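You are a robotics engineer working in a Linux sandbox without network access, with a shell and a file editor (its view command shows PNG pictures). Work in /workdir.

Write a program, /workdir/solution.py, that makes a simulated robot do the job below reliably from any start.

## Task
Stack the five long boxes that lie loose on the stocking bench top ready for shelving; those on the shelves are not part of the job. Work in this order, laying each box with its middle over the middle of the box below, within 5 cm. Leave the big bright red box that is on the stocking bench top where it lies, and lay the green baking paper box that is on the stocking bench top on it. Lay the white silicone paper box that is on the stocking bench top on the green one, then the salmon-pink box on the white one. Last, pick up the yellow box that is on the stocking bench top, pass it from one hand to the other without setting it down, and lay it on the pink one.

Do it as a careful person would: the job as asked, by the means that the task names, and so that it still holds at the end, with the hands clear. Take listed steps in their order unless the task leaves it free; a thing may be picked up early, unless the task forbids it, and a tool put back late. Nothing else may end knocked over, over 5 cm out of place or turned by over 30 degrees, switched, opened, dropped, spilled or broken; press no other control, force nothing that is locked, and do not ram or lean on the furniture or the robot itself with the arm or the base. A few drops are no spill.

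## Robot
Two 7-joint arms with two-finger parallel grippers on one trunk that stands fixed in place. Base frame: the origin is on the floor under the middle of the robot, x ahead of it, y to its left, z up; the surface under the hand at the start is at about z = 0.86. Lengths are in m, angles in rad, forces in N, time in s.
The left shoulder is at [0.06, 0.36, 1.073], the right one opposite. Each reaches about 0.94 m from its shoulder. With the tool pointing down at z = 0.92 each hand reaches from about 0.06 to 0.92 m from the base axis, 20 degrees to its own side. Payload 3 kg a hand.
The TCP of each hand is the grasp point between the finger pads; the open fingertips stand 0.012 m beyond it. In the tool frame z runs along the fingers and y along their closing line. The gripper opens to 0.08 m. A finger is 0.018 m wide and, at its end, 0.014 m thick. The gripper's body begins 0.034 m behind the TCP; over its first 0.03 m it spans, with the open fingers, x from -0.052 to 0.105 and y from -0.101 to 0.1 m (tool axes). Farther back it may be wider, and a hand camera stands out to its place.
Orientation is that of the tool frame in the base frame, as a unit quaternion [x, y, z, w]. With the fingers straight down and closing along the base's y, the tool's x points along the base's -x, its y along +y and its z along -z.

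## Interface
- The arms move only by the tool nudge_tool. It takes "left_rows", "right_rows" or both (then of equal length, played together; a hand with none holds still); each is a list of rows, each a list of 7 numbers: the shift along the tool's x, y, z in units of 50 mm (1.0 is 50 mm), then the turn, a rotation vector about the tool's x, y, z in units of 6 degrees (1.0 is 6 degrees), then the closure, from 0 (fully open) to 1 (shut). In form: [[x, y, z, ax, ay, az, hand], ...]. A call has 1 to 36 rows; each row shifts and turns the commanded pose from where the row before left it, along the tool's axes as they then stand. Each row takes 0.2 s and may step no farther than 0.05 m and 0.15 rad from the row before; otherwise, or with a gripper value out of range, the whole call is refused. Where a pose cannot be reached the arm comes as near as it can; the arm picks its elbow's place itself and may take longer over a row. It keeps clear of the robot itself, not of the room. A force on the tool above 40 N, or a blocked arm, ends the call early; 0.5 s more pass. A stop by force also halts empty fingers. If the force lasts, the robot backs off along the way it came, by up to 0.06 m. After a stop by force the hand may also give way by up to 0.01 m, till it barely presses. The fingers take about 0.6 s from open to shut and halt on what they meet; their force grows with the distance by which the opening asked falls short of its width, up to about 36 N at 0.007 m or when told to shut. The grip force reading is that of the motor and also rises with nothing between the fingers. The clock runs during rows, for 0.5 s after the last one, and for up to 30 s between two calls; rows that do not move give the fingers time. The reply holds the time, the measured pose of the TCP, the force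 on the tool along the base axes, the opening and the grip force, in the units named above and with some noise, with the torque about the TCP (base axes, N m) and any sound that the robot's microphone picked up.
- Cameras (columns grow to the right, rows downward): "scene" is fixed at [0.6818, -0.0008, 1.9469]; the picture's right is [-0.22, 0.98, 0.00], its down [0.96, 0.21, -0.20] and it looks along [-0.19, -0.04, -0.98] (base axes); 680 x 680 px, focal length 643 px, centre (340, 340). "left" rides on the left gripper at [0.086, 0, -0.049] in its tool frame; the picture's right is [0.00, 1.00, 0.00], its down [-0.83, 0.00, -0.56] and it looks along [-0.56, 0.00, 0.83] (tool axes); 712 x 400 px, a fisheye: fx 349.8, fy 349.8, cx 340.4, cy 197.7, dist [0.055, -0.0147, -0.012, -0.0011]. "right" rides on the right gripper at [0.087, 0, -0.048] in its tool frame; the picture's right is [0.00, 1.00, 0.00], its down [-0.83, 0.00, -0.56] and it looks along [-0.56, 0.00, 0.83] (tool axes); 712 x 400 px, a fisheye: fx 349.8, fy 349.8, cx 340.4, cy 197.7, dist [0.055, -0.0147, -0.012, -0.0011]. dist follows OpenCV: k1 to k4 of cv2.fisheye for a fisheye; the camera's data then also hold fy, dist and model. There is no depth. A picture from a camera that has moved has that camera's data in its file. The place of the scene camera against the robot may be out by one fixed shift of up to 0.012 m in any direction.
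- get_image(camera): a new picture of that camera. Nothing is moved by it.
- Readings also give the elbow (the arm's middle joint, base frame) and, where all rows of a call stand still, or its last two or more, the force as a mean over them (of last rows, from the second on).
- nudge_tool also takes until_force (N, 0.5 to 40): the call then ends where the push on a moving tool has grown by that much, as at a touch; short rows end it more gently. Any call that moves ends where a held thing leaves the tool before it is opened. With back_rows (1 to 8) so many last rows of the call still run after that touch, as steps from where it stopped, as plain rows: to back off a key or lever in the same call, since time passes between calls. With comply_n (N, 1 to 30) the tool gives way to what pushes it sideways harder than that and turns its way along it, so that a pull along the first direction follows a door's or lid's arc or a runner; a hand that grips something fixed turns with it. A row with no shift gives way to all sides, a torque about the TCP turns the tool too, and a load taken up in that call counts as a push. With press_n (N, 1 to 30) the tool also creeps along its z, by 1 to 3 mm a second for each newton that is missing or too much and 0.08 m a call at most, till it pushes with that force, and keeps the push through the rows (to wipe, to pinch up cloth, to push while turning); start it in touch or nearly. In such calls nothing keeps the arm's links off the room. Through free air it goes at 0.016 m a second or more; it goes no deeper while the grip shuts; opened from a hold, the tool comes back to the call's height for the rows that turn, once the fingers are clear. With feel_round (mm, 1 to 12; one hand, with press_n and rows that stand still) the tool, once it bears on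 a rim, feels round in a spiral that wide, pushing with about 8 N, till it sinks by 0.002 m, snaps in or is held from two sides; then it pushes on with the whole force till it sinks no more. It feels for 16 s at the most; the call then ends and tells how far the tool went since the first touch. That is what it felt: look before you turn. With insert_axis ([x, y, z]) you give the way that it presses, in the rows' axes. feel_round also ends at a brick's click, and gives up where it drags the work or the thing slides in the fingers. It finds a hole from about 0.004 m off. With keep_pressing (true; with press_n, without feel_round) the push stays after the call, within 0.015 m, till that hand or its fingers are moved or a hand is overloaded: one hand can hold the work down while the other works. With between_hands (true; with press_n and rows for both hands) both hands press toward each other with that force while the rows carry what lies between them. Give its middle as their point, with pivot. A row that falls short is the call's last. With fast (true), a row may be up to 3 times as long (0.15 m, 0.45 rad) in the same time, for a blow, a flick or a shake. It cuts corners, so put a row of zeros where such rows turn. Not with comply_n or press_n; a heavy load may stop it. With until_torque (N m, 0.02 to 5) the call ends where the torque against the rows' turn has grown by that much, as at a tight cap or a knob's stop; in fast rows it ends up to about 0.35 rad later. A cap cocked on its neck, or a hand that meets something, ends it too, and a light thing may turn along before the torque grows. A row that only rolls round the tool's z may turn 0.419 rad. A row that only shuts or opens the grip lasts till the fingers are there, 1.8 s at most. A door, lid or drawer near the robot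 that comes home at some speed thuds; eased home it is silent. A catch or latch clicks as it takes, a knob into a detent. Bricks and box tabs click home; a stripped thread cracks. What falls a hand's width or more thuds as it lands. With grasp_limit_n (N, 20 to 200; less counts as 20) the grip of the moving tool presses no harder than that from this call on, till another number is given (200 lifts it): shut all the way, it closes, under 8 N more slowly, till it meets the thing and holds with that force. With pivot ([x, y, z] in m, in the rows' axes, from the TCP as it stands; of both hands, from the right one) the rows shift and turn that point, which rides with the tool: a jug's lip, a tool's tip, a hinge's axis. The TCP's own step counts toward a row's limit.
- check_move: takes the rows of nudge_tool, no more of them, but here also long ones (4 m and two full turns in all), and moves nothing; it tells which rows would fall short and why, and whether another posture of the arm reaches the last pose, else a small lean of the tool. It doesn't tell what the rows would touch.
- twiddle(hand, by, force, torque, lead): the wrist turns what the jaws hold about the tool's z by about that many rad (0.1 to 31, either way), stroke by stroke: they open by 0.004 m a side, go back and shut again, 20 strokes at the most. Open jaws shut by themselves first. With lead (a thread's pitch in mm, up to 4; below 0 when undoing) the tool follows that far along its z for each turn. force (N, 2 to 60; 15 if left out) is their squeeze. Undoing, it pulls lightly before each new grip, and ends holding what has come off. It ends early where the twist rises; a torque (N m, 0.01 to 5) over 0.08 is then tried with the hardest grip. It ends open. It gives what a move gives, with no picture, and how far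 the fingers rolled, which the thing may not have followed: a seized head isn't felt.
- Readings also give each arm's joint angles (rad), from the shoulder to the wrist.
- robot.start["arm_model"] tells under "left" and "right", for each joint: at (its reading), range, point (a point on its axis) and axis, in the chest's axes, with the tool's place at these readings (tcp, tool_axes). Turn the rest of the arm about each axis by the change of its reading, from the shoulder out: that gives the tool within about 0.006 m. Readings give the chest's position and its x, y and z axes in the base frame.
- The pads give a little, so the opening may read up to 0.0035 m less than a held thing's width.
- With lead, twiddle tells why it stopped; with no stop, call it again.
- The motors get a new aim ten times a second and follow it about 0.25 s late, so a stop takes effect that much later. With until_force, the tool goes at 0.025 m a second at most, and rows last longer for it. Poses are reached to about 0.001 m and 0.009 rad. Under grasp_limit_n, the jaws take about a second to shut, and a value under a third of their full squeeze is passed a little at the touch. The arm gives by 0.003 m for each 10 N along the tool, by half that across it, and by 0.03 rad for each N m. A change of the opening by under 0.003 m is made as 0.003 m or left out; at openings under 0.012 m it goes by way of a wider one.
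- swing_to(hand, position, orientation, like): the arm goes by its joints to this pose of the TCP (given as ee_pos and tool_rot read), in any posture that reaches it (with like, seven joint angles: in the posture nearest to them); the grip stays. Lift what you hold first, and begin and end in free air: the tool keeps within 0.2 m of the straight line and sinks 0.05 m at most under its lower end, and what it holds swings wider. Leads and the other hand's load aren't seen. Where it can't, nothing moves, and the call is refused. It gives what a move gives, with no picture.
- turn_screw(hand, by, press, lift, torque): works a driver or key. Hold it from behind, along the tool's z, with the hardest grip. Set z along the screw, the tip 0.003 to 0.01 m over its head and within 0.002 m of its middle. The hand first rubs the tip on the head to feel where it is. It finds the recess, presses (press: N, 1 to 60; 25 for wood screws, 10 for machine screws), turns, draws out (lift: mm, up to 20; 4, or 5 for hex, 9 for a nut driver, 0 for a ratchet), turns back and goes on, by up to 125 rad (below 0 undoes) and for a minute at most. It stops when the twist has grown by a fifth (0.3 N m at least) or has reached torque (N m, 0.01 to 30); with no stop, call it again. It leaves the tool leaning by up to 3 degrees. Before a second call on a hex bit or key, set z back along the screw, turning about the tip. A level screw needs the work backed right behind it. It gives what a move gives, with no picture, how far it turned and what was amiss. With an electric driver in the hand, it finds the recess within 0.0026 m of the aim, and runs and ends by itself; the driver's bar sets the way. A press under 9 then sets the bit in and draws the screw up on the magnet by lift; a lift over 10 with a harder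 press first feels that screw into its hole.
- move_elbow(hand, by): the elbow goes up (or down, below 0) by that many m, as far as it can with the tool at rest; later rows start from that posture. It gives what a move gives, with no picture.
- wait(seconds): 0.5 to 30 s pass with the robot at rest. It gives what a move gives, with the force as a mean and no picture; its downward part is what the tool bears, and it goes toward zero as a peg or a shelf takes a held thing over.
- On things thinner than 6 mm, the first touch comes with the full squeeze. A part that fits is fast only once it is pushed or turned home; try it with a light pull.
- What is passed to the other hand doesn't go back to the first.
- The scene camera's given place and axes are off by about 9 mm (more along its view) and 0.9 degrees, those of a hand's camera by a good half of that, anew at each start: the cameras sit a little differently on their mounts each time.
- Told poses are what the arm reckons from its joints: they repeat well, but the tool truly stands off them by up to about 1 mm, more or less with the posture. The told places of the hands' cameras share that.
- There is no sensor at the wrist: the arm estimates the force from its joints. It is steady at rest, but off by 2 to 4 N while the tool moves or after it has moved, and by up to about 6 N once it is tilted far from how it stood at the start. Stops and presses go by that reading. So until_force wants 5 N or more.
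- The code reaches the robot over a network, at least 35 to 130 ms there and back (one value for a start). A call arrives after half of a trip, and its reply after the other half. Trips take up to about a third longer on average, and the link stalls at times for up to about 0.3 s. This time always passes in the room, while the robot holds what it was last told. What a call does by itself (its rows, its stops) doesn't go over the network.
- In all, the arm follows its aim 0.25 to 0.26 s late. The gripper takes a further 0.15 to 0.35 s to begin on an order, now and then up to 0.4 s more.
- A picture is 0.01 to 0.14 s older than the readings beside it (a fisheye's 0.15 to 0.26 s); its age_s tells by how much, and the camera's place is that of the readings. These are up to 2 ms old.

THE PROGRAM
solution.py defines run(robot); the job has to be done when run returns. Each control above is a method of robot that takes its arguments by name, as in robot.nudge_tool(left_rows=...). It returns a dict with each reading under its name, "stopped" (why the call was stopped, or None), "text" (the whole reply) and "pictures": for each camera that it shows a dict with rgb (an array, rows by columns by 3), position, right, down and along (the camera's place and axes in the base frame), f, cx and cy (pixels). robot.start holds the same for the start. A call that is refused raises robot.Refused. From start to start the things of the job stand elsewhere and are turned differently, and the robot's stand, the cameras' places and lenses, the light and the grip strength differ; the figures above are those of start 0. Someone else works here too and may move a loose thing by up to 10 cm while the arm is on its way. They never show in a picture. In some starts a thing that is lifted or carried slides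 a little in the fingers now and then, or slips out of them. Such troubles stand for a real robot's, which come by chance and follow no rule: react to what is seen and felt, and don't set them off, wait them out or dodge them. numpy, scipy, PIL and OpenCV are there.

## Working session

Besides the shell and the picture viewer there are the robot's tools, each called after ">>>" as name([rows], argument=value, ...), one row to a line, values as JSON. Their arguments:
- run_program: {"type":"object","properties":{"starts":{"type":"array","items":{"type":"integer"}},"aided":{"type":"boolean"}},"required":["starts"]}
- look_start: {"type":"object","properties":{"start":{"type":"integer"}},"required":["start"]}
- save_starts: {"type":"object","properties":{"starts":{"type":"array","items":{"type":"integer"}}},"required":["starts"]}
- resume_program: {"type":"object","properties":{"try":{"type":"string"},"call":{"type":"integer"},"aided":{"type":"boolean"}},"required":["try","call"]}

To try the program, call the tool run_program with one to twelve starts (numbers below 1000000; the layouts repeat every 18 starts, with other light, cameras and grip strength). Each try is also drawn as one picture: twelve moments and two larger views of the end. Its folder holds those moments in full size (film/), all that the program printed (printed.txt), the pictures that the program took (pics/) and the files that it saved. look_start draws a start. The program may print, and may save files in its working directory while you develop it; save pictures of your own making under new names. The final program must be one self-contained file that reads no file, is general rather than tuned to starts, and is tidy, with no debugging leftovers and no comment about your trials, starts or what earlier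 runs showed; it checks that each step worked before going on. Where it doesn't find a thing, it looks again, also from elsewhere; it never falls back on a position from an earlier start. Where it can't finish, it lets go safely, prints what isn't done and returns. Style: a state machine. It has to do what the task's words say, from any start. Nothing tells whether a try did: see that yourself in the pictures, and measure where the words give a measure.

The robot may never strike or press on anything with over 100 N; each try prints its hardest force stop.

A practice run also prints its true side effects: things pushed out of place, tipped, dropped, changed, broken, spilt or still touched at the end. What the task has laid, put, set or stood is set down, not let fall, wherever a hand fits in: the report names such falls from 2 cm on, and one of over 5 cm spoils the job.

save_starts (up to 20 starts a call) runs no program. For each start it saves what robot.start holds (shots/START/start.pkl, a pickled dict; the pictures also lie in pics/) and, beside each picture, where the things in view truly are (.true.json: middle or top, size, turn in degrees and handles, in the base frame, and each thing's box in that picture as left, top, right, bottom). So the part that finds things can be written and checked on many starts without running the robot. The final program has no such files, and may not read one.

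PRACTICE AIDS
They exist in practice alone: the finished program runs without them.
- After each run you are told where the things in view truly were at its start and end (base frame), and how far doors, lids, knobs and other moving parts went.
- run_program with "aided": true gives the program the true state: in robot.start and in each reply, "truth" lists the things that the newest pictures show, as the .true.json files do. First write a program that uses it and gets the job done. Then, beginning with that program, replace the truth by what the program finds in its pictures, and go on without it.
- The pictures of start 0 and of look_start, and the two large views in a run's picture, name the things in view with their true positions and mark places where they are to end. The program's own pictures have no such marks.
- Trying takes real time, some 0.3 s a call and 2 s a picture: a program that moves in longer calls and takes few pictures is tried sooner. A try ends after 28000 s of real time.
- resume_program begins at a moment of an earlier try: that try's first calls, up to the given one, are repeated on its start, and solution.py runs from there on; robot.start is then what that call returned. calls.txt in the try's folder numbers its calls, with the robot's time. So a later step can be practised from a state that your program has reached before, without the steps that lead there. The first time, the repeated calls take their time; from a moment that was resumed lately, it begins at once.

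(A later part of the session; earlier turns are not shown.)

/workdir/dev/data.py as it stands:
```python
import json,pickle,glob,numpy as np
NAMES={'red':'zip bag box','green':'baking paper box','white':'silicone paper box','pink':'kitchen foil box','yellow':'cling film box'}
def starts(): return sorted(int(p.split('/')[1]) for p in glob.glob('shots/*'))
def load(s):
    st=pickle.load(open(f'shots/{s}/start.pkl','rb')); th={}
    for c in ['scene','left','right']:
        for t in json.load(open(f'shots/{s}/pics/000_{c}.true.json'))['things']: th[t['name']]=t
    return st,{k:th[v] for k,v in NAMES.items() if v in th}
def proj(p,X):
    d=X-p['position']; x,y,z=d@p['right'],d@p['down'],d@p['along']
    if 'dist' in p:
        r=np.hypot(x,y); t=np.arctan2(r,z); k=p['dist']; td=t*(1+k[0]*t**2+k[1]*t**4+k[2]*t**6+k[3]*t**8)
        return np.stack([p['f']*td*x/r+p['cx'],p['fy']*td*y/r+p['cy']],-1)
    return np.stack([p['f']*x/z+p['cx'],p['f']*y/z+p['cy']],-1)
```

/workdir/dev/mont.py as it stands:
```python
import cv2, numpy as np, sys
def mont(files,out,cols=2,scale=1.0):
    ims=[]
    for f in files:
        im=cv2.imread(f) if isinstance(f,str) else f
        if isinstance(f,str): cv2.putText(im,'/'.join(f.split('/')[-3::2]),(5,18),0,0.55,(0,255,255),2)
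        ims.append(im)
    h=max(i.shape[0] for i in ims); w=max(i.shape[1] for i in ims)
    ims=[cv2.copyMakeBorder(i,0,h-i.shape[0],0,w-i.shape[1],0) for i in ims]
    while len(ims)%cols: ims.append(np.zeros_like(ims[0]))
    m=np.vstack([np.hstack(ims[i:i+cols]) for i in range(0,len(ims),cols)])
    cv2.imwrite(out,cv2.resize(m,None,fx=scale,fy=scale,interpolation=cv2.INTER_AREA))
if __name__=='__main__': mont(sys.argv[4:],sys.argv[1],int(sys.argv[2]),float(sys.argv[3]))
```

View /workdir/runs/030_start209/film.png

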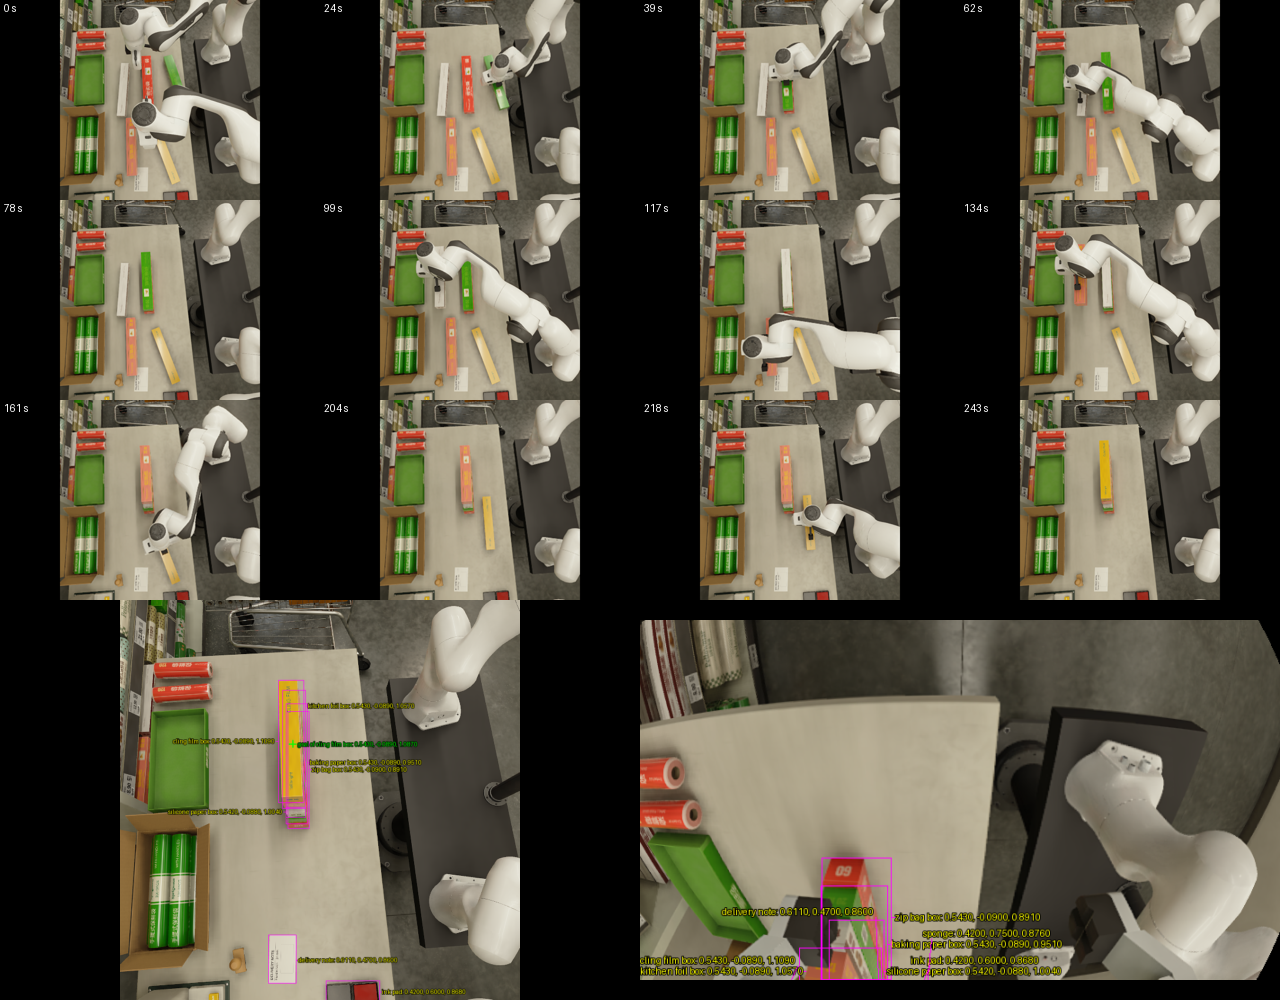

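>>> run_program(starts=[210,211,212,213,214,215,228,229,230,231,232,233])

```text
start 210: the program ran to its end; ended at 271 s after 162 calls; force stops 2, the hardest at 43 N; side effects: none; picture: runs/031_start210/film.png
truly, at the start (base frame, m): baking paper box middle [0.407, -0.368, 0.889], turned 73.0 degrees; zip bag box middle [0.543, -0.29, 0.891], turned -90.0 degrees; silicone paper box middle [0.726, -0.367, 0.885], turned -85.0 degrees; kitchen foil box middle [0.655, 0.08, 0.888], turned -90.0 degrees; cling film box middle [0.434, 0.182, 0.885], turned 48.0 degrees; front carton flap middle [0.794, 0.055, 1.007], turned to 128.0 degrees (shut 0.0, open 150.0); right carton flap middle [0.905, -0.119, 1.01], turned to 112.0 degrees (shut 0.0, open 150.0); handle bag roll middle [0.879, 0.057, 0.935], turned -90.0 degrees; handle bag roll middle [0.852, 0.057, 0.89], turned -90.0 degrees; delivery note middle [0.61, 0.27, 0.86], turned -94.0 degrees; open carton middle [0.905, 0.055, 0.916], turned -90.0 degrees; rubber stamp middle [0.73, 0.265, 0.899], turned -82.0 degrees; handle bag roll middle [0.931, 0.055, 0.935], turned -90.0 degrees; left carton flap middle [0.905, 0.226, 1.011], turned to 108.0 degrees (shut 0.0, open 150.0)
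truly, at the end (base frame, m): baking paper box middle [0.543, -0.289, 0.951], turned 90.0 degrees; zip bag box middle [0.543, -0.29, 0.891], turned -90.0 degrees; silicone paper box middle [0.543, -0.289, 1.004], turned -90.0 degrees; kitchen foil box middle [0.545, -0.287, 1.057], turned -90.0 degrees; cling film box middle [0.545, -0.285, 1.109], turned 90.0 degrees; sponge middle [0.42, 0.55, 0.876]; ink pad middle [0.42, 0.4, 0.868], turned -90.0 degrees; kitchen scale middle [0.655, 0.605, 0.869], turned 0.0 degrees
truly, parts that move: front carton flap turns from 0 (shut) to 150 (open) degrees: 128 at the start, 128 to 128 on the way, 128 at the end; right carton flap turns from 0 (shut) to 150 (open) degrees: 112 at the start, 112 to 112 on the way, 112 at the end; left carton flap turns from 0 (shut) to 150 (open) degrees: 108 at the start, 108 to 108 on the way, 108 at the end; clear key slides from 0 (shut) to 4 (open) mm: -0 at the start, -0 to -0 on the way, -0 at the end; print key slides from 0 (shut) to 4 (open) mm: -0 at the start, -0 to -0 on the way, -0 at the end; kitchen scale tare button slides from 0 (shut) to 2 (open) mm: -0 at the start, -0 to -0 on the way, -0 at the end; station power switch turns from -12 (shut) to 12 (open) degrees: 12 at the start, 12 to 12 on the way, 12 at the end
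[96s] Setback in aim: the right hand did not get there: stopped in row 18 (right hand): the held thing left the tool; the commanded pose
[183s] Setback in pass: the right hand does not see the yellow box in the left one
[194s] Setback in lay: the left hand did not get there: stopped in row 3 (left hand): the force on the tool passed its limit at 43 N (the
[271s] The five boxes are stacked.

start 211: the program ran to its end; ended at 210 s after 119 calls; force stops 0; side effects: none; picture: runs/031_start211/film.png
truly, at the start (base frame, m): baking paper box middle [0.51, -0.288, 0.889], turned -71.0 degrees; zip bag box middle [0.643, -0.14, 0.891], turned -90.0 degrees; silicone paper box middle [0.802, -0.197, 0.885], turned -117.0 degrees; kitchen foil box middle [0.755, 0.23, 0.888], turned -90.0 degrees; cling film box middle [0.59, 0.307, 0.885], turned -77.0 degrees; front carton flap middle [0.894, 0.205, 1.007], turned to 128.0 degrees (shut 0.0, open 150.0); delivery note middle [0.71, 0.42, 0.86], turned -94.0 degrees; rubber stamp middle [0.83, 0.415, 0.899], turned -82.0 degrees; handle bag roll middle [0.979, 0.207, 0.935], turned -90.0 degrees; handle bag roll middle [0.952, 0.207, 0.89], turned -90.0 degrees; left carton flap middle [1.005, 0.376, 1.011], turned to 108.0 degrees (shut 0.0, open 150.0); right carton flap middle [1.005, 0.031, 1.01], turned to 112.0 degrees (shut 0.0, open 150.0); open carton middle [1.005, 0.205, 0.916], turned -90.0 degrees
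truly, at the end (base frame, m): baking paper box middle [0.643, -0.14, 0.95], turned -90.0 degrees; zip bag box middle [0.643, -0.14, 0.891], turned -90.0 degrees; silicone paper box middle [0.642, -0.141, 1.004], turned -90.0 degrees; kitchen foil box middle [0.642, -0.14, 1.057], turned -90.0 degrees; cling film box middle [0.641, -0.138, 1.109], turned -90.0 degrees; ink pad middle [0.52, 0.55, 0.868], turned -90.0 degrees; sponge middle [0.52, 0.7, 0.876]
truly, parts that move: front carton flap turns from 0 (shut) to 150 (open) degrees: 128 at the start, 128 to 128 on the way, 128 at the end; left carton flap turns from 0 (shut) to 150 (open) degrees: 108 at the start, 108 to 108 on the way, 108 at the end; right carton flap turns from 0 (shut) to 150 (open) degrees: 112 at the start, 112 to 112 on the way, 112 at the end; right cupboard door turns from 0 (shut) to 105 (open) degrees: 0 at the start, 0 to 0 on the way, 0 at the end; clear key slides from 0 (shut) to 4 (open) mm: -0 at the start, -0 to -0 on the way, -0 at the end; print key slides from 0 (shut) to 4 (open) mm: -0 at the start, -0 to -0 on the way, -0 at the end; station power switch turns from -12 (shut) to 12 (open) degrees: 12 at the start, 12 to 12 on the way, 12 at the end
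[137s] Setback in pass: the left hand did not get there: stopped in row 7 (left hand): the held thing left the tool; the commanded pose i
[210s] The five boxes are stacked.

start 212: the program ran to its end; ended at 217 s after 124 calls; force stops 0; side effects: none; picture: runs/031_start212/film.png
truly, at the start (base frame, m): baking paper box middle [0.536, -0.255, 0.889], turned -89.0 degrees; zip bag box middle [0.702, -0.31, 0.891], turned 82.0 degrees; silicone paper box middle [0.862, -0.361, 0.885], turned -84.0 degrees; kitchen foil box middle [0.805, 0.13, 0.888], turned -90.0 degrees; cling film box middle [0.685, 0.194, 0.885], turned 88.0 degrees; front carton flap middle [0.944, 0.105, 1.007], turned to 128.0 degrees (shut 0.0, open 150.0); delivery note middle [0.76, 0.32, 0.86], turned -94.0 degrees; rubber stamp middle [0.88, 0.315, 0.899], turned -82.0 degrees; handle bag roll middle [1.029, 0.107, 0.935], turned -90.0 degrees
truly, at the end (base frame, m): baking paper box middle [0.704, -0.311, 0.951], turned -98.0 degrees; zip bag box middle [0.702, -0.31, 0.891], turned 82.0 degrees; silicone paper box middle [0.704, -0.31, 1.004], turned -98.0 degrees; kitchen foil box middle [0.705, -0.311, 1.057], turned -98.0 degrees; cling film box middle [0.705, -0.31, 1.109], turned 82.0 degrees; sponge middle [0.57, 0.6, 0.876]; ink pad middle [0.57, 0.45, 0.868], turned -90.0 degrees
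truly, parts that move: front carton flap turns from 0 (shut) to 150 (open) degrees: 128 at the start, 128 to 128 on the way, 128 at the end; right cupboard door turns from 0 (shut) to 105 (open) degrees: 0 at the start, 0 to 0 on the way, 0 at the end; right carton flap turns from 0 (shut) to 150 (open) degrees: 112 at the start, 112 to 112 on the way, 112 at the end; left carton flap turns from 0 (shut) to 150 (open) degrees: 108 at the start, 108 to 108 on the way, 108 at the end; clear key slides from 0 (shut) to 4 (open) mm: -0 at the start, -0 to -0 on the way, -0 at the end; print key slides from 0 (shut) to 4 (open) mm: -0 at the start, -0 to -0 on the way, -0 at the end; station power switch turns from -12 (shut) to 12 (open) degrees: 12 at the start, 12 to 12 on the way, 12 at the end
[217s] The five boxes are stacked.

start 213: the program ran to its end; ended at 217 s after 122 calls; force stops 0; side effects: none; picture: runs/031_start213/film.png
truly, at the start (base frame, m): baking paper box middle [0.491, -0.325, 0.889], turned 86.0 degrees; zip bag box middle [0.658, -0.383, 0.891], turned -86.0 degrees; silicone paper box middle [0.749, -0.221, 0.885], turned 93.0 degrees; kitchen foil box middle [0.705, 0.13, 0.888], turned -90.0 degrees; cling film box middle [0.451, 0.153, 0.885], turned -99.0 degrees; front carton flap middle [0.844, 0.105, 1.007], turned to 128.0 degrees (shut 0.0, open 150.0); delivery note middle [0.66, 0.32, 0.86], turned -94.0 degrees
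truly, at the end (base frame, m): baking paper box middle [0.658, -0.382, 0.95], turned 94.0 degrees; zip bag box middle [0.658, -0.383, 0.891], turned -86.0 degrees; silicone paper box middle [0.657, -0.381, 1.004], turned 94.0 degrees; kitchen foil box middle [0.656, -0.383, 1.057], turned -86.0 degrees; cling film box middle [0.656, -0.383, 1.109], turned -86.0 degrees; sponge middle [0.47, 0.6, 0.876]; ink pad middle [0.47, 0.45, 0.868], turned -90.0 degrees
truly, parts that move: front carton flap turns from 0 (shut) to 150 (open) degrees: 128 at the start, 128 to 128 on the way, 128 at the end; right carton flap turns from 0 (shut) to 150 (open) degrees: 112 at the start, 112 to 112 on the way, 112 at the end; top bench drawer slides from 0 (shut) to 400 (open) mm: 0 at the start, 0 to 0 on the way, 0 at the end; left carton flap turns from 0 (shut) to 150 (open) degrees: 108 at the start, 108 to 108 on the way, 108 at the end; clear key slides from 0 (shut) to 4 (open) mm: -0 at the start, -0 to -0 on the way, -0 at the end
[217s] The five boxes are stacked.

start 214: the program ran to its end; ended at 181 s after 106 calls; force stops 0; side effects: none; picture: runs/031_start214/film.png
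truly, at the start (base frame, m): baking paper box middle [0.41, -0.116, 0.889], turned -90.0 degrees; zip bag box middle [0.524, -0.139, 0.891], turned 99.0 degrees; silicone paper box middle [0.694, -0.262, 0.885], turned 74.0 degrees; kitchen foil box middle [0.655, 0.23, 0.888], turned -90.0 degrees; cling film box middle [0.445, 0.262, 0.885], turned -63.0 degrees; front carton flap middle [0.794, 0.205, 1.007], turned to 128.0 degrees (shut 0.0, open 150.0); small bag roll middle [0.91, -0.435, 0.886], turned 1.0 degrees; right carton flap middle [0.905, 0.031, 1.01], turned to 112.0 degrees (shut 0.0, open 150.0); delivery note middle [0.61, 0.42, 0.86], turned -94.0 degrees; handle bag roll middle [0.879, 0.207, 0.935], turned -90.0 degrees
truly, at the end (base frame, m): baking paper box middle [0.523, -0.139, 0.95], turned -81.0 degrees; zip bag box middle [0.524, -0.139, 0.891], turned 99.0 degrees; silicone paper box middle [0.522, -0.139, 1.004], turned 99.0 degrees; kitchen foil box middle [0.521, -0.139, 1.056], turned -81.0 degrees; cling film box middle [0.521, -0.137, 1.109], turned -81.0 degrees; ink pad middle [0.42, 0.55, 0.868], turned -90.0 degrees; sponge middle [0.42, 0.7, 0.876]; delivery note middle [0.611, 0.42, 0.86], turned -94.0 degrees
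truly, parts that move: front carton flap turns from 0 (shut) to 150 (open) degrees: 128 at the start, 128 to 128 on the way, 128 at the end; right carton flap turns from 0 (shut) to 150 (open) degrees: 112 at the start, 112 to 112 on the way, 112 at the end; back carton flap turns from 0 (shut) to 150 (open) degrees: 102 at the start, 102 to 102 on the way, 102 at the end; left carton flap turns from 0 (shut) to 150 (open) degrees: 108 at the start, 108 to 108 on the way, 108 at the end; clear key slides from 0 (shut) to 4 (open) mm: -0 at the start, -0 to -0 on the way, -0 at the end; print key slides from 0 (shut) to 4 (open) mm: -0 at the start, -0 to -0 on the way, -0 at the end; station power switch turns from -12 (shut) to 12 (open) degrees: 12 at the start, 12 to 12 on the way, 12 at the end
[181s] The five boxes are stacked.

start 215: the program ran to its end; ended at 172 s after 105 calls; force stops 0; side effects: none; picture: runs/031_start215/film.png
truly, at the start (base frame, m): baking paper box middle [0.392, -0.181, 0.889], turned 79.0 degrees; zip bag box middle [0.587, -0.253, 0.891], turned 105.0 degrees; silicone paper box middle [0.74, -0.195, 0.885], turned -78.0 degrees; kitchen foil box middle [0.655, 0.23, 0.888], turned -90.0 degrees; cling film box middle [0.469, 0.269, 0.885], turned -79.0 degrees; front carton flap middle [0.794, 0.205, 1.007], turned to 128.0 degrees (shut 0.0, open 150.0); right carton flap middle [0.905, 0.031, 1.01], turned to 112.0 degrees (shut 0.0, open 150.0); handle bag roll middle [0.879, 0.207, 0.935], turned -90.0 degrees; handle bag roll middle [0.852, 0.207, 0.89], turned -90.0 degrees; delivery note middle [0.61, 0.42, 0.86], turned -94.0 degrees; rubber stamp middle [0.73, 0.415, 0.899], turned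 -82.0 degrees; left carton flap middle [0.905, 0.376, 1.011], turned to 108.0 degrees (shut 0.0, open 150.0); handle bag roll middle [0.931, 0.205, 0.935], turned -90.0 degrees; open carton middle [0.905, 0.205, 0.916], turned -90.0 degrees
truly, at the end (base frame, m): baking paper box middle [0.587, -0.253, 0.95], turned 105.0 degrees; zip bag box middle [0.587, -0.253, 0.891], turned 105.0 degrees; silicone paper box middle [0.585, -0.254, 1.004], turned -75.0 degrees; kitchen foil box middle [0.585, -0.253, 1.057], turned -75.0 degrees; cling film box middle [0.584, -0.25, 1.109], turned -75.0 degrees; ink pad middle [0.42, 0.55, 0.868], turned -90.0 degrees; sponge middle [0.42, 0.7, 0.876]; delivery note middle [0.612, 0.42, 0.86], turned -94.0 degrees
truly, parts that move: front carton flap turns from 0 (shut) to 150 (open) degrees: 128 at the start, 128 to 128 on the way, 128 at the end; right carton flap turns from 0 (shut) to 150 (open) degrees: 112 at the start, 112 to 112 on the way, 112 at the end; left carton flap turns from 0 (shut) to 150 (open) degrees: 108 at the start, 108 to 108 on the way, 108 at the end; clear key slides from 0 (shut) to 4 (open) mm: -0 at the start, -0 to -0 on the way, -0 at the end; print key slides from 0 (shut) to 4 (open) mm: -0 at the start, -0 to -0 on the way, -0 at the end; station power switch turns from -12 (shut) to 12 (open) degrees: 12 at the start, 12 to 12 on the way, 12 at the end
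[172s] The five boxes are stacked.

start 228: the program ran to its end; ended at 182 s after 107 calls; force stops 0; side effects: none; picture: runs/031_start228/film.png
truly, at the start (base frame, m): baking paper box middle [0.407, -0.368, 0.889], turned 73.0 degrees; zip bag box middle [0.543, -0.29, 0.891], turned -90.0 degrees; silicone paper box middle [0.726, -0.367, 0.885], turned -85.0 degrees; kitchen foil box middle [0.655, 0.08, 0.888], turned -90.0 degrees; cling film box middle [0.434, 0.182, 0.885], turned 48.0 degrees; front carton flap middle [0.794, 0.055, 1.007], turned to 128.0 degrees (shut 0.0, open 150.0); handle bag roll middle [0.879, 0.057, 0.935], turned -90.0 degrees; delivery note middle [0.61, 0.27, 0.86], turned -94.0 degrees; handle bag roll middle [0.852, 0.057, 0.89], turned -90.0 degrees; right carton flap middle [0.905, -0.119, 1.01], turned to 112.0 degrees (shut 0.0, open 150.0); rubber stamp middle [0.73, 0.265, 0.899], turned -82.0 degrees; open carton middle [0.905, 0.055, 0.916], turned -90.0 degrees; handle bag roll middle [0.931, 0.055, 0.935], turned -90.0 degrees; left carton flap middle [0.905, 0.226, 1.011], turned to 108.0 degrees (shut 0.0, open 150.0)
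truly, at the end (base frame, m): baking paper box middle [0.543, -0.29, 0.951], turned 90.0 degrees; zip bag box middle [0.543, -0.29, 0.891], turned -90.0 degrees; silicone paper box middle [0.542, -0.29, 1.004], turned -90.0 degrees; kitchen foil box middle [0.542, -0.289, 1.057], turned -91.0 degrees; cling film box middle [0.542, -0.288, 1.109], turned 90.0 degrees; sponge middle [0.42, 0.55, 0.876]; ink pad middle [0.42, 0.4, 0.868], turned -90.0 degrees; kitchen scale middle [0.655, 0.605, 0.869], turned 0.0 degrees
truly, parts that move: front carton flap turns from 0 (shut) to 150 (open) degrees: 128 at the start, 128 to 128 on the way, 128 at the end; right carton flap turns from 0 (shut) to 150 (open) degrees: 112 at the start, 112 to 112 on the way, 112 at the end; left carton flap turns from 0 (shut) to 150 (open) degrees: 108 at the start, 108 to 108 on the way, 108 at the end; clear key slides from 0 (shut) to 4 (open) mm: -0 at the start, -0 to -0 on the way, -0 at the end; print key slides from 0 (shut) to 4 (open) mm: -0 at the start, -0 to -0 on the way, -0 at the end; kitchen scale tare button slides from 0 (shut) to 2 (open) mm: -0 at the start, -0 to -0 on the way, -0 at the end; station power switch turns from -12 (shut) to 12 (open) degrees: 12 at the start, 12 to 12 on the way, 12 at the end
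[182s] The five boxes are stacked.

start 229: the program ran to its end; ended at 269 s after 150 calls; force stops 0; side effects: none; picture: runs/031_start229/film.png
truly, at the start (base frame, m): baking paper box middle [0.51, -0.288, 0.889], turned -71.0 degrees; zip bag box middle [0.643, -0.14, 0.891], turned -90.0 degrees; silicone paper box middle [0.802, -0.197, 0.885], turned -117.0 degrees; kitchen foil box middle [0.755, 0.23, 0.888], turned -90.0 degrees; cling film box middle [0.59, 0.307, 0.885], turned -76.0 degrees; front carton flap middle [0.894, 0.205, 1.007], turned to 128.0 degrees (shut 0.0, open 150.0); delivery note middle [0.71, 0.42, 0.86], turned -94.0 degrees; rubber stamp middle [0.83, 0.415, 0.899], turned -82.0 degrees; ink pad middle [0.52, 0.55, 0.868], turned -90.0 degrees
truly, at the end (base frame, m): baking paper box middle [0.643, -0.139, 0.95], turned -90.0 degrees; zip bag box middle [0.643, -0.14, 0.891], turned -90.0 degrees; silicone paper box middle [0.643, -0.14, 1.004], turned -90.0 degrees; kitchen foil box middle [0.643, -0.139, 1.056], turned -89.0 degrees; cling film box middle [0.646, -0.136, 1.109], turned -90.0 degrees; ink pad middle [0.52, 0.55, 0.868], turned -90.0 degrees; sponge middle [0.52, 0.7, 0.876]
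truly, parts that move: front carton flap turns from 0 (shut) to 150 (open) degrees: 128 at the start, 128 to 128 on the way, 128 at the end; right cupboard door turns from 0 (shut) to 105 (open) degrees: 0 at the start, 0 to 0 on the way, 0 at the end; right carton flap turns from 0 (shut) to 150 (open) degrees: 112 at the start, 112 to 112 on the way, 112 at the end; left carton flap turns from 0 (shut) to 150 (open) degrees: 108 at the start, 108 to 108 on the way, 108 at the end; clear key slides from 0 (shut) to 4 (open) mm: -0 at the start, -0 to -0 on the way, -0 at the end; station power switch turns from -12 (shut) to 12 (open) degrees: 12 at the start, 12 to 12 on the way, 12 at the end; print key slides from 0 (shut) to 4 (open) mm: -0 at the start, -0 to -0 on the way, -0 at the end
[31s] Setback in aim: the right hand did not get there: stopped in row 8 (right hand): the held thing left the tool; the commanded pose 
[61s] Setback in lay: the right hand did not get there: stopped in row 4 (right hand): the held thing left the tool; the commanded pose 
[120s] Setback in aim: the right hand did not get there: stopped in row 10 (right hand): the held thing left the tool; the commanded pose
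[269s] The five boxes are stacked.

start 230: the program ran to its end; ended at 320 s after 175 calls; force stops 0; side effects: none; picture: runs/031_start230/film.png
truly, at the start (base frame, m): baking paper box middle [0.536, -0.255, 0.889], turned -89.0 degrees; zip bag box middle [0.702, -0.31, 0.891], turned 82.0 degrees; silicone paper box middle [0.862, -0.361, 0.885], turned -84.0 degrees; kitchen foil box middle [0.805, 0.13, 0.888], turned -90.0 degrees; cling film box middle [0.685, 0.194, 0.885], turned 88.0 degrees
truly, at the end (base frame, m): baking paper box middle [0.706, -0.311, 0.95], turned -98.0 degrees; zip bag box middle [0.702, -0.31, 0.891], turned 82.0 degrees; silicone paper box middle [0.706, -0.311, 1.004], turned -98.0 degrees; kitchen foil box middle [0.71, -0.314, 1.057], turned -98.0 degrees; cling film box middle [0.712, -0.314, 1.109], turned 82.0 degrees; sponge middle [0.57, 0.6, 0.876]; ink pad middle [0.57, 0.45, 0.868], turned -90.0 degrees
truly, parts that move: right cupboard door turns from 0 (shut) to 105 (open) degrees: 0 at the start, 0 to 0 on the way, 0 at the end; right carton flap turns from 0 (shut) to 150 (open) degrees: 112 at the start, 112 to 112 on the way, 112 at the end; front carton flap turns from 0 (shut) to 150 (open) degrees: 128 at the start, 128 to 128.1 on the way, 128.1 at the end; left carton flap turns from 0 (shut) to 150 (open) degrees: 108 at the start, 108 to 108 on the way, 108 at the end; clear key slides from 0 (shut) to 4 (open) mm: -0 at the start, -0 to -0 on the way, -0 at the end; print key slides from 0 (shut) to 4 (open) mm: -0 at the start, -0 to -0 on the way, -0 at the end; station power switch turns from -12 (shut) to 12 (open) degrees: 12 at the start, 12 to 12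 on the way, 12 at the end; kitchen scale tare button slides from 0 (shut) to 2 (open) mm: -0 at the start, -0 to -0 on the way, -0 at the end
[103s] Setback in lay: the left hand did not get there: stopped in row 6 (left hand): the held thing left the tool; the commanded pose is
[244s] Setback in aim: the right hand did not get there: stopped in row 9 (right hand): the held thing left the tool; the commanded pose 
[272s] Setback in aim: the right hand did not get there: stopped in row 8 (right hand): the held thing left the tool; the commanded pose 
[319s] The five boxes are stacked.

start 231: the program ran to its end; ended at 201 s after 122 calls; force stops 0; side effects: none; picture: runs/031_start231/film.png
truly, at the start (base frame, m): baking paper box middle [0.491, -0.325, 0.889], turned 86.0 degrees; zip bag box middle [0.658, -0.383, 0.891], turned -86.0 degrees; silicone paper box middle [0.749, -0.221, 0.885], turned 93.0 degrees; kitchen foil box middle [0.705, 0.13, 0.888], turned -90.0 degrees; cling film box middle [0.451, 0.153, 0.885], turned -99.0 degrees; front carton flap middle [0.844, 0.105, 1.007], turned to 128.0 degrees (shut 0.0, open 150.0); delivery note middle [0.66, 0.32, 0.86], turned -94.0 degrees; handle bag roll middle [0.902, 0.107, 0.89], turned -90.0 degrees; handle bag roll middle [0.929, 0.107, 0.935], turned -90.0 degrees; right carton flap middle [0.955, -0.069, 1.01], turned to 112.0 degrees (shut 0.0, open 150.0); rubber stamp middle [0.78, 0.315, 0.899], turned -82.0 degrees; open carton middle [0.955, 0.105, 0.916], turned -90.0 degrees; handle bag roll middle [0.981, 0.105, 0.935], turned -90.0 degrees; left carton flap middle [0.955, 0.276, 1.011], turned to 108.0 degrees (shut 0.0, open 150.0)
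truly, at the end (base frame, m): baking paper box middle [0.66, -0.385, 0.951], turned 94.0 degrees; zip bag box middle [0.658, -0.383, 0.891], turned -86.0 degrees; silicone paper box middle [0.66, -0.383, 1.004], turned 94.0 degrees; kitchen foil box middle [0.66, -0.384, 1.057], turned -86.0 degrees; cling film box middle [0.66, -0.381, 1.109], turned -86.0 degrees; sponge middle [0.47, 0.6, 0.876]; ink pad middle [0.47, 0.45, 0.868], turned -90.0 degrees
truly, parts that move: front carton flap turns from 0 (shut) to 150 (open) degrees: 128 at the start, 128 to 128 on the way, 128 at the end; right carton flap turns from 0 (shut) to 150 (open) degrees: 112 at the start, 112 to 112 on the way, 112 at the end; left carton flap turns from 0 (shut) to 150 (open) degrees: 108 at the start, 108 to 108 on the way, 108 at the end; back carton flap turns from 0 (shut) to 150 (open) degrees: 102 at the start, 102 to 102 on the way, 102 at the end; clear key slides from 0 (shut) to 4 (open) mm: -0 at the start, -0 to -0 on the way, -0 at the end
[201s] The five boxes are stacked.

start 232: the program ran to its end; ended at 245 s after 133 calls; force stops 0; side effects: none; picture: runs/031_start232/film.png
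truly, at the start (base frame, m): baking paper box middle [0.41, -0.116, 0.889], turned -90.0 degrees; zip bag box middle [0.524, -0.139, 0.891], turned 99.0 degrees; silicone paper box middle [0.694, -0.262, 0.885], turned 74.0 degrees; kitchen foil box middle [0.655, 0.23, 0.888], turned -90.0 degrees; cling film box middle [0.445, 0.262, 0.885], turned -63.0 degrees; front carton flap middle [0.794, 0.205, 1.007], turned to 128.0 degrees (shut 0.0, open 150.0); handle bag roll middle [0.879, 0.207, 0.935], turned -90.0 degrees; right carton flap middle [0.905, 0.031, 1.01], turned to 112.0 degrees (shut 0.0, open 150.0); handle bag roll middle [0.852, 0.207, 0.89], turned -90.0 degrees; left carton flap middle [0.905, 0.376, 1.011], turned to 108.0 degrees (shut 0.0, open 150.0); rubber stamp middle [0.73, 0.415, 0.899], turned -82.0 degrees; handle bag roll middle [0.931, 0.205, 0.935], turned -90.0 degrees; open carton middle [0.905, 0.205, 0.916], turned -90.0 degrees; delivery note middle [0.61, 0.42, 0.86], turned -94.0 degrees; handle bag roll middle [0.905, 0.205, 0.89], turned -90.0 degrees; back carton flap middle [1.0, 0.205, 1.016], turned to 102.0 degrees (shut 0.0, open 150.0)
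truly, at the end (base frame, m): baking paper box middle [0.524, -0.139, 0.951], turned -81.0 degrees; zip bag box middle [0.524, -0.139, 0.891], turned 99.0 degrees; silicone paper box middle [0.524, -0.14, 1.004], turned 99.0 degrees; kitchen foil box middle [0.525, -0.141, 1.057], turned -81.0 degrees; cling film box middle [0.523, -0.142, 1.109], turned -81.0 degrees; ink pad middle [0.42, 0.55, 0.868], turned -90.0 degrees; sponge middle [0.42, 0.7, 0.876]; delivery note middle [0.611, 0.42, 0.86], turned -94.0 degrees
truly, parts that move: front carton flap turns from 0 (shut) to 150 (open) degrees: 128 at the start, 128 to 128 on the way, 128 at the end; right carton flap turns from 0 (shut) to 150 (open) degrees: 112 at the start, 112 to 112 on the way, 112 at the end; left carton flap turns from 0 (shut) to 150 (open) degrees: 108 at the start, 108 to 108 on the way, 108 at the end; back carton flap turns from 0 (shut) to 150 (open) degrees: 102 at the start, 102 to 102 on the way, 102 at the end; clear key slides from 0 (shut) to 4 (open) mm: -0 at the start, -0 to -0 on the way, -0 at the end; print key slides from 0 (shut) to 4 (open) mm: -0 at the start, -0 to -0 on the way, -0 at the end; station power switch turns from -12 (shut) to 12 (open) degrees: 12 at the start, 12 to 12 on the way, 12 at the end
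[140s] Setback in pass: the left hand did not get there: stopped in row 9 (left hand): the held thing left the tool; the commanded pose i
[165s] Setback in pass: the right hand did not get there: stopped in row 4 (right hand): the held thing left the tool; the commanded pose
[245s] The five boxes are stacked.

start 233: the program ran to its end; ended at 172 s after 105 calls; force stops 0; side effects: none; picture: runs/031_start233/film.png
truly, at the start (base frame, m): baking paper box middle [0.392, -0.181, 0.889], turned 79.0 degrees; zip bag box middle [0.587, -0.253, 0.891], turned 105.0 degrees; silicone paper box middle [0.74, -0.195, 0.885], turned -78.0 degrees; kitchen foil box middle [0.655, 0.23, 0.888], turned -90.0 degrees; cling film box middle [0.469, 0.269, 0.885], turned -79.0 degrees; front carton flap middle [0.794, 0.205, 1.007], turned to 128.0 degrees (shut 0.0, open 150.0); handle bag roll middle [0.879, 0.207, 0.935], turned -90.0 degrees; right carton flap middle [0.905, 0.031, 1.01], turned to 112.0 degrees (shut 0.0, open 150.0); handle bag roll middle [0.852, 0.207, 0.89], turned -90.0 degrees; delivery note middle [0.61, 0.42, 0.86], turned -94.0 degrees; rubber stamp middle [0.73, 0.415, 0.899], turned -82.0 degrees; open carton middle [0.905, 0.205, 0.916], turned -90.0 degrees; handle bag roll middle [0.931, 0.205, 0.935], turned -90.0 degrees; left carton flap middle [0.905, 0.376, 1.011], turned to 108.0 degrees (shut 0.0, open 150.0); handle bag roll middle [0.905, 0.205, 0.89], turned -90.0 degrees; small bag roll middle [0.91, -0.435, 0.886], turned 1.0 degrees
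truly, at the end (base frame, m): baking paper box middle [0.587, -0.252, 0.95], turned 105.0 degrees; zip bag box middle [0.587, -0.253, 0.891], turned 105.0 degrees; silicone paper box middle [0.588, -0.254, 1.004], turned -75.0 degrees; kitchen foil box middle [0.589, -0.254, 1.057], turned -75.0 degrees; cling film box middle [0.589, -0.25, 1.109], turned -75.0 degrees; ink pad middle [0.42, 0.55, 0.868], turned -90.0 degrees; sponge middle [0.42, 0.7, 0.876]; delivery note middle [0.611, 0.42, 0.86], turned -94.0 degrees
truly, parts that move: front carton flap turns from 0 (shut) to 150 (open) degrees: 128 at the start, 128 to 128 on the way, 128 at the end; right carton flap turns from 0 (shut) to 150 (open) degrees: 112 at the start, 112 to 112 on the way, 112 at the end; left carton flap turns from 0 (shut) to 150 (open) degrees: 108 at the start, 108 to 108 on the way, 108 at the end; back carton flap turns from 0 (shut) to 150 (open) degrees: 102 at the start, 102 to 102 on the way, 102 at the end; clear key slides from 0 (shut) to 4 (open) mm: -0 at the start, -0 to -0 on the way, -0 at the end; station power switch turns from -12 (shut) to 12 (open) degrees: 12 at the start, 12 to 12 on the way, 12 at the end
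[172s] The five boxes are stacked.
```

```bash
cd /workdir; python3 dev/sum.py 31 | grep -v '^ *$' | grep -v '^ *err'; cut -c1-260 runs/031_start210/log.txt | sed -n '28,70p'; ls runs/031_start210/pics | tr '\n' ' '; cat dev/replay.py
```

```text
031_start210 gR[0,.015,.08,0,0] wR pR pR~c2.8_press1,0,15_by_[_0.07_-0.03__0.__] pR yL[.047,.018,.08,14.0,0] 
      !! Setback in pass: the right hand does not see the yellow box in the left one
      stop call 113 stopped in row 3 (left hand): the force on the tool passed its limit at 43 N (the readings at [0.4436, 0.1818, 0.9165] F [-2.5, 1.3, -4.4]
      stop call 118 stopped in row 3 (left hand): the force on the tool passed its limit at 40 N (the readings at [0.4423, 0.1798, 0.9116] F [0.0, -1.2, -2.3]
      yL[.047,.018,.08,14.0,0]
031_start211 gR[0,.015,.08,0,0] wR pL[.02,.023,.08,0,0] yL[.047,.018,.08,14.0,0] yR[.047,.018,.08,14.0,0]
031_start212 gR wR[0,.023,.08,0,5] pL> pR yL[.047,.018,.08,14.0,0]
031_start213 wR>[0,.015,.08,0,-5.0] gR wR[0,.019,.08,0,0] pR[.03,.023,.08,0,0] yL[.047,.018,.08,14.0,0]
031_start214 gR[0,.019,.08,0,0] wR[-.02,.023,.08,0,0] pL yL[.047,.018,.08,14.0,0]
031_start215 gR wR pL[.038,.018,.08,8,0] yL[.047,.018,.08,14.0,0]
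031_start228 gR[0,.015,.08,0,0] wR pR yL[.047,.018,.08,14.0,0]
031_start229 gR[0,.015,.08,0,0] gR gR wR wR pL[.03,.023,.08,0,0] yL[.047,.018,.08,14.0,0]
031_start230 gR wR[0,.023,.08,0,5] pL> pL~c1.4_press1,0,0_by_[0.04_0.___0.__] pL> pR yL[.047,.018,.08,14.0,0] yR yR[-.02,.023,.08,0,0]
031_start231 wR>[0,.015,.08,0,-5.0] gR wR[0,.019,.08,0,0] pR[.03,.023,.08,0,0] yL[.047,.018,.08,14.0,0]
031_start232 gR[0,.019,.08,0,0] wR[-.02,.023,.08,0,0] pL yL[.047,.018,.08,14.0,0] yR[.047,.018,.08,14.0,0] yR[.047,.018,.08,14.0,0]
031_start233 gR wR pL[.038,.018,.08,8,0] yL[.047,.018,.08,14.0,0]
plan      t126 call71 cpu0.0 pink right stack c0.3 grip[1.0, 0.0, 0.023, 0.08, 0.0, 0.0] goal [ 0.545 -0.288  1.058] -90 meet None
sight     t129 call73 cpu0.4 p(0.702,-0.287,0.887,-84,0.0)
grasp     t139 call80 cpu1.1 held p(0.702,-0.287,0.918,-84,0.2) F21.1 q[0.604, 0.531, -0.55, 1.815, 0.346, 0.894, -1.789]
aim       t143 call83 cpu1.4 held p(0.690,-0.289,1.097,-90,0.2) F21.1 q[0.675, 0.293, -0.641, 1.667, 0.185, 1.239, -1.578]
   stop call 87 stopped in row 9 (right hand): the force on the tool changed by as much as was asked; the  at [0.5446, -0.2867, 1.0612] F [-0.6, -0.7, -4.0]
lay       t155 call90 cpu1.2 p(0.545,-0.288,1.058,-90,0.0)
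verify    t157 call92 cpu0.1 p(0.545,-0.288,1.058,-90,0.0)
plan      t157 call92 cpu0.1 yellow left stack c3.6 grip[1.0, 0.047, 0.018, 0.08, 14.0, 0.0] goal [ 0.545 -0.288  1.11 ] 90 meet [0.44 0.16 0.96]
sight     t163 call95 cpu0.3 y(0.430,0.179,0.885,48,0.0)
grasp     t174 call102 cpu0.8 held y(0.438,0.185,0.914,48,0.3) F20.2 q[0.855, -0.051, -0.571, 2.539, 0.272, 0.768, -2.229]
!! Setback in pass: the right hand does not see the yellow box in the left one
recover   t190 call109 cpu0.4 held y(0.443,0.161,0.954,90,0.3) F20.3 q[0.799, -0.286, -0.48, 2.702, 0.168, 0.62, -1.372]
   stop call 113 stopped in row 3 (left hand): the force on the tool passed its limit at 43 N (the readings at [0.4436, 0.1818, 0.9165] F [-2.5, 1.3, -4.4]
!! Setback in lay: the left hand did not get there: stopped in row 3 (left hand): the force on the tool passed its limit at 43 N (the readings are from after the stop); the commanded pose is now the measured one
recover   t194 call113 cpu0.3 held y(0.444,0.142,0.910,90,0.4) F20.5 q[0.892, -0.134, -0.499, 2.7, 0.349, 0.483, -1.484]
   stop call 118 stopped in row 3 (left hand): the force on the tool passed its limit at 40 N (the readings at [0.4423, 0.1798, 0.9116] F [0.0, -1.2, -2.3]
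   stop call 119 stopped in row 4 (left hand): the force on the tool changed by as much as was asked; the c at [0.4419, 0.1797, 0.9114] F [-0.8, 0.9, -2.2]
   stop call 120 stopped in row 3 (left hand): the force on the tool changed by as much as was asked; the c at [0.4422, 0.1795, 0.9114] F [-0.2, 0.9, -2.3]
lay       t206 call122 cpu0.1 y(0.440,0.140,0.885,90,0.0)
verify    t207 call124 cpu0.1 y(0.443,0.131,0.885,90,0.0)
plan      t207 call124 cpu0.0 y(0.443,0.131,0.885,90,0.0)
survey    t211 call126 cpu0.9 r(0.544,-0.289,0.891,-90,0.0) g(0.543,-0.289,0.951,90,0.0) w(0.545,-0.288,1.005,-90,0.0) p(0.545,-0.288,1.058,-90,0.0) y(0.443,0.136,0.885,-90,0.0) cam {'scene': [-2.4, 10.3, -18.1, -0.3, 0.8, -0.1], 'right': [2.8, -0.4, -2.6, -0.
plan      t211 call126 cpu0.1 yellow left stack c3.1 grip[-1.0, 0.047, 0.018, 0.08, 14.0, 0.0] goal [ 0.545 -0.288  1.11 ] -90 meet [0.44 0.16 0.96]
sight     t215 call128 cpu0.2 y(0.443,0.132,0.885,-90,0.0)
grasp     t225 call135 cpu0.2 held y(0.443,0.135,0.914,-90,0.2) F20.5 q[0.874, -0.147, -0.482, 2.695, 0.325, 0.504, -1.457]
pass_over t248 call148 cpu0.2 held y(0.437,0.158,0.952,-90,0.7) F21.1 q[1.068, 0.25, -0.188, 2.103, 0.328, 0.635, -0.935]
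aim       t255 call151 cpu0.5 held y(0.384,-0.287,1.151,-89,0.2) F21.3 q[0.585, -0.857, -0.457, 2.531, -0.129, 1.361, -1.295]
   stop call 155 stopped in row 11 (right hand): the force on the tool changed by as much as was asked; the at [0.5455, -0.3275, 1.1126] F [0.9, 0.7, -3.2]
lay       t266 call158 cpu0.3 y(0.545,-0.288,1.110,-90,0.0)
verify    t268 call160 cpu0.1 y(0.545,-0.286,1.110,-89,0.0)
plan      t268 call160 cpu0.0 y(0.545,-0.286,1.110,-89,0.0)
survey    t271 call162 cpu0.3 r(0.544,-0.289,0.891,-90,0.0) g(0.543,-0.289,0.951,90,0.0) w(0.545,-0.288,1.005,-90,0.0) p(0.545,-0.288,1.058,-90,0.0) y(0.545,-0.286,1.110,-89,0.0) cam {'scene': [-2.4, 10.3, -18.1, -0.3, 0.8, -0.1], 'right': [2.8, -0.4, -2.6, -0
plan      t271 call162 cpu0.0 y(0.545,-0.286,1.110,-89,0.0)
!! The five boxes are stacked.
000_left.json 000_left.png 000_right.json 000_right.png 000_scene.json 000_scene.png 004_scene.json 004_scene.png 005_right.json 005_right.png 006_left.json 006_left.png 009_right.json 009_right.png 011_right.json 011_right.png 016_scene.json 016_scene.png 017_right.json 017_right.png 019_scene.json 019_scene.png 020_right.json 020_right.png 022_right.json 022_right.png 026_scene.json 026_scene.png 030_right.json 030_right.png 033_right.json 033_right.png 035_right.json 035_right.png 040_scene.json 040_scene.png 041_right.json 041_right.png 043_scene.json 043_scene.png 044_right.json 044_right.png 046_right.json 046_right.png 050_scene.json 050_scene.png 055_right.json 055_right.png 057_right.json 057_right.png 060_right.json 060_right.png 065_scene.json 065_scene.png 066_right.json 066_right.png 073_scene.json 073_scene.png 076_right.json 076_right.png 085_right.json 085_right.png 088_right.json 088_right.png 090_right.json 090_right.png 095_scene.json 095_scene.png 096_right.json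 096_right.png 098_scene.json 098_scene.png 099_right.json 099_right.png 101_right.json 101_right.png 105_scene.json 105_scene.png 109_right.json 109_right.png 113_left.json 113_left.png 115_left.json 115_left.png 120_scene.json 120_scene.png 121_left.json 121_left.png 125_right.json 125_right.png 131_left.json 131_left.png 136_left.json 136_left.png 146_left.json 146_left.png 148_scene.json 148_scene.png 150_left.json 150_left.png 152_left.json 152_left.png 157_scene.json 157_scene.png 158_left.json 158_left.png 162_right.json 162_right.png 171_left.json 171_left.png 175_scene.json 175_scene.png 176_right.json 176_right.png 178_right.json 178_right.png 181_scene.json 181_scene.png 185_right.json 185_right.png 187_scene.json 187_scene.png """Replay a try's calls into the current code, up to a call; keeps the job and all views."""
import sys,glob,json,pickle; sys.path.insert(0,'/workdir/dev')
from mont import mont
from data import NAMES
exec(open('/workdir/dev/clean.py').read())
class Halt(BaseException): pass
def folder(n): return glob.glob(f'/workdir/runs/{int(n):03d}_*' if isinstance(n,int) else f'/workdir/runs/{int(n.split(":")[0]):03d}_start{n.split(":")[1]}')[0]
def pic(f):
    p=json.load(open(f[:-4]+'.json')); p={k:(np.array(v) if k in('position','right','down','along') else v) for k,v in p.items()}
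    p['rgb']=cv2.imread(f)[...,::-1].copy(); p['file']=f; return p
def load_calls(n):
    d=folder(n); calls=pickle.load(open(d+'/calls.pkl','rb'))
    files=sorted((f for f in glob.glob(d+'/pics/*.png')),key=lambda f:int(f.split('/')[-1].split('_')[0]))
    first=[f for f in files if '/000_' in f]; rest=[f for f in files if '/000_' not in f]
    calls[0][2]['pictures']={f.split('_')[-1][:-4]:pic(f) for f in first}
    for k,kw,r in calls:
        if k=='get_image' and rest: f=rest.pop(0); assert kw['camera'] in f; r['file']=f
    return calls
class Fake:
    class Refused(Exception): pass
    def __init__(s,n,upto): s.calls=load_calls(n); s.start=s.calls[0][2]; s.i=0; s.upto=upto; s.truth={}; s.note(s.start)
    def note(s,r):
        for t in r.get('truth') or []:
            for n,m in NAMES.items():
                if t['name']==m: s.truth[n]=t
    def __getattr__(s,k):
        def f(**kw):
            s.i+=1
            if s.i>s.upto or s.i>=len(s.calls): raise Halt('limit')
            kk,kkw,r=s.calls[s.i]
            if kk!=k or set(kw)!=set(kkw) or kw.get('camera')!=kkw.get('camera'): raise Halt(f'mismatch at {s.i}: {k} {kk}')
            if 'file' in r: r['pictures']={kw['camera']:pic(r['file'])}
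            s.note(r); return r
        return f
def replay(n,upto):
    fake=Fake(n,upto); job=Job(fake); job.views={}; look=job.arms.look
    def spy(c):
        v=look(c); job.views[fake.i]=v; return v
    job.arms.look=spy; job.fake=fake
    try: job.run()
    except Halt as h: print('halt:',h)
    return job
def tbox(calls,i,n):
    for k,kw,r in calls[i::-1]:
        for t in r.get('truth') or []:
            if t['name']==NAMES[n]: return Box(np.array(t['centre']),turn(t['yaw']*DEG*UP),n),t['tilt']
def job_at(calls,i,like=None):
    """The job as it stood when call i (a picture) was made, and that view."""
    job=Job(type('R',(),{'start':calls[0][2]})); r=calls[i][2]
    job.arms.readings=next(c[2] for c in calls[i::-1] if 't' in c[2]); st=r.get('state')
    if st:
        job.boxes={n:Box(c,a,n) for n,(c,a) in st['boxes'].items()}; job.hand=st['hand']; job.held=st['held'] and Box(*st['held'])
        for n,(e,b) in st['cams'].items(): job.arms.cameras[n].error=e; job.arms.cameras[n].bench=b
    elif like: job.arms.cameras=like.arms.cameras
    cam=calls[i][1]['camera']
    return job,job.arms.view(cam,{'pictures':{cam:pic(r['file'])}})
def draw(view,fits=(),boxes=(),mask=False):
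    im=np.ascontiguousarray(view.lens['rgb'][...,::-1]).copy()
    if mask:
        P=grid(np.arange(0,1.3,.01),np.arange(-1,1,.01),[0.9]); s=view.shows(P)
        for u in view.project(P[~s]): cv2.circle(im,tuple(np.int32(np.clip(u,-9,9999)).tolist()),1,(255,0,0),-1)
    for b in boxes:
        for u in edge_points(view,b,())[1]: cv2.circle(im,tuple(np.int32((u-.5)*16).tolist()),20,(255,255,0),-1,shift=4)
    for f in fits:
        for o in f.outlines:
            if o.view is view:
                for u in view.project(f.box.world(o.sought)): cv2.circle(im,tuple(np.int32((u-.5)*16).tolist()),16,(0,255,255),-1,shift=4)
                for u,m in zip(o.pixels,o.misfit(f.box)): cv2.circle(im,tuple(np.int32((u-.5)*16).tolist()),20,(255,0,255) if abs(m)<2.2 else (0,0,0),-1,shift=4)
    return im
def sb(b): return f"{b.name}({b.centre[0]:.3f},{b.centre[1]:.3f},{b.centre[2]:.3f},{b.yaw/DEG:.1f},{b.slope/DEG:.1f})"
def sf(f): return f and f"{sb(f.box)} sides{f.sides} ends{f.ends} sup{f.support:.2f}"
if __name__=='__main__':
    calls=load_calls(sys.argv[1]); fs=[calls[int(i)][2]['file'] for i in sys.argv[2:]]; mont(fs,'/workdir/dev/a.png',2 if len(fs)>1 else 1,1.0)
```

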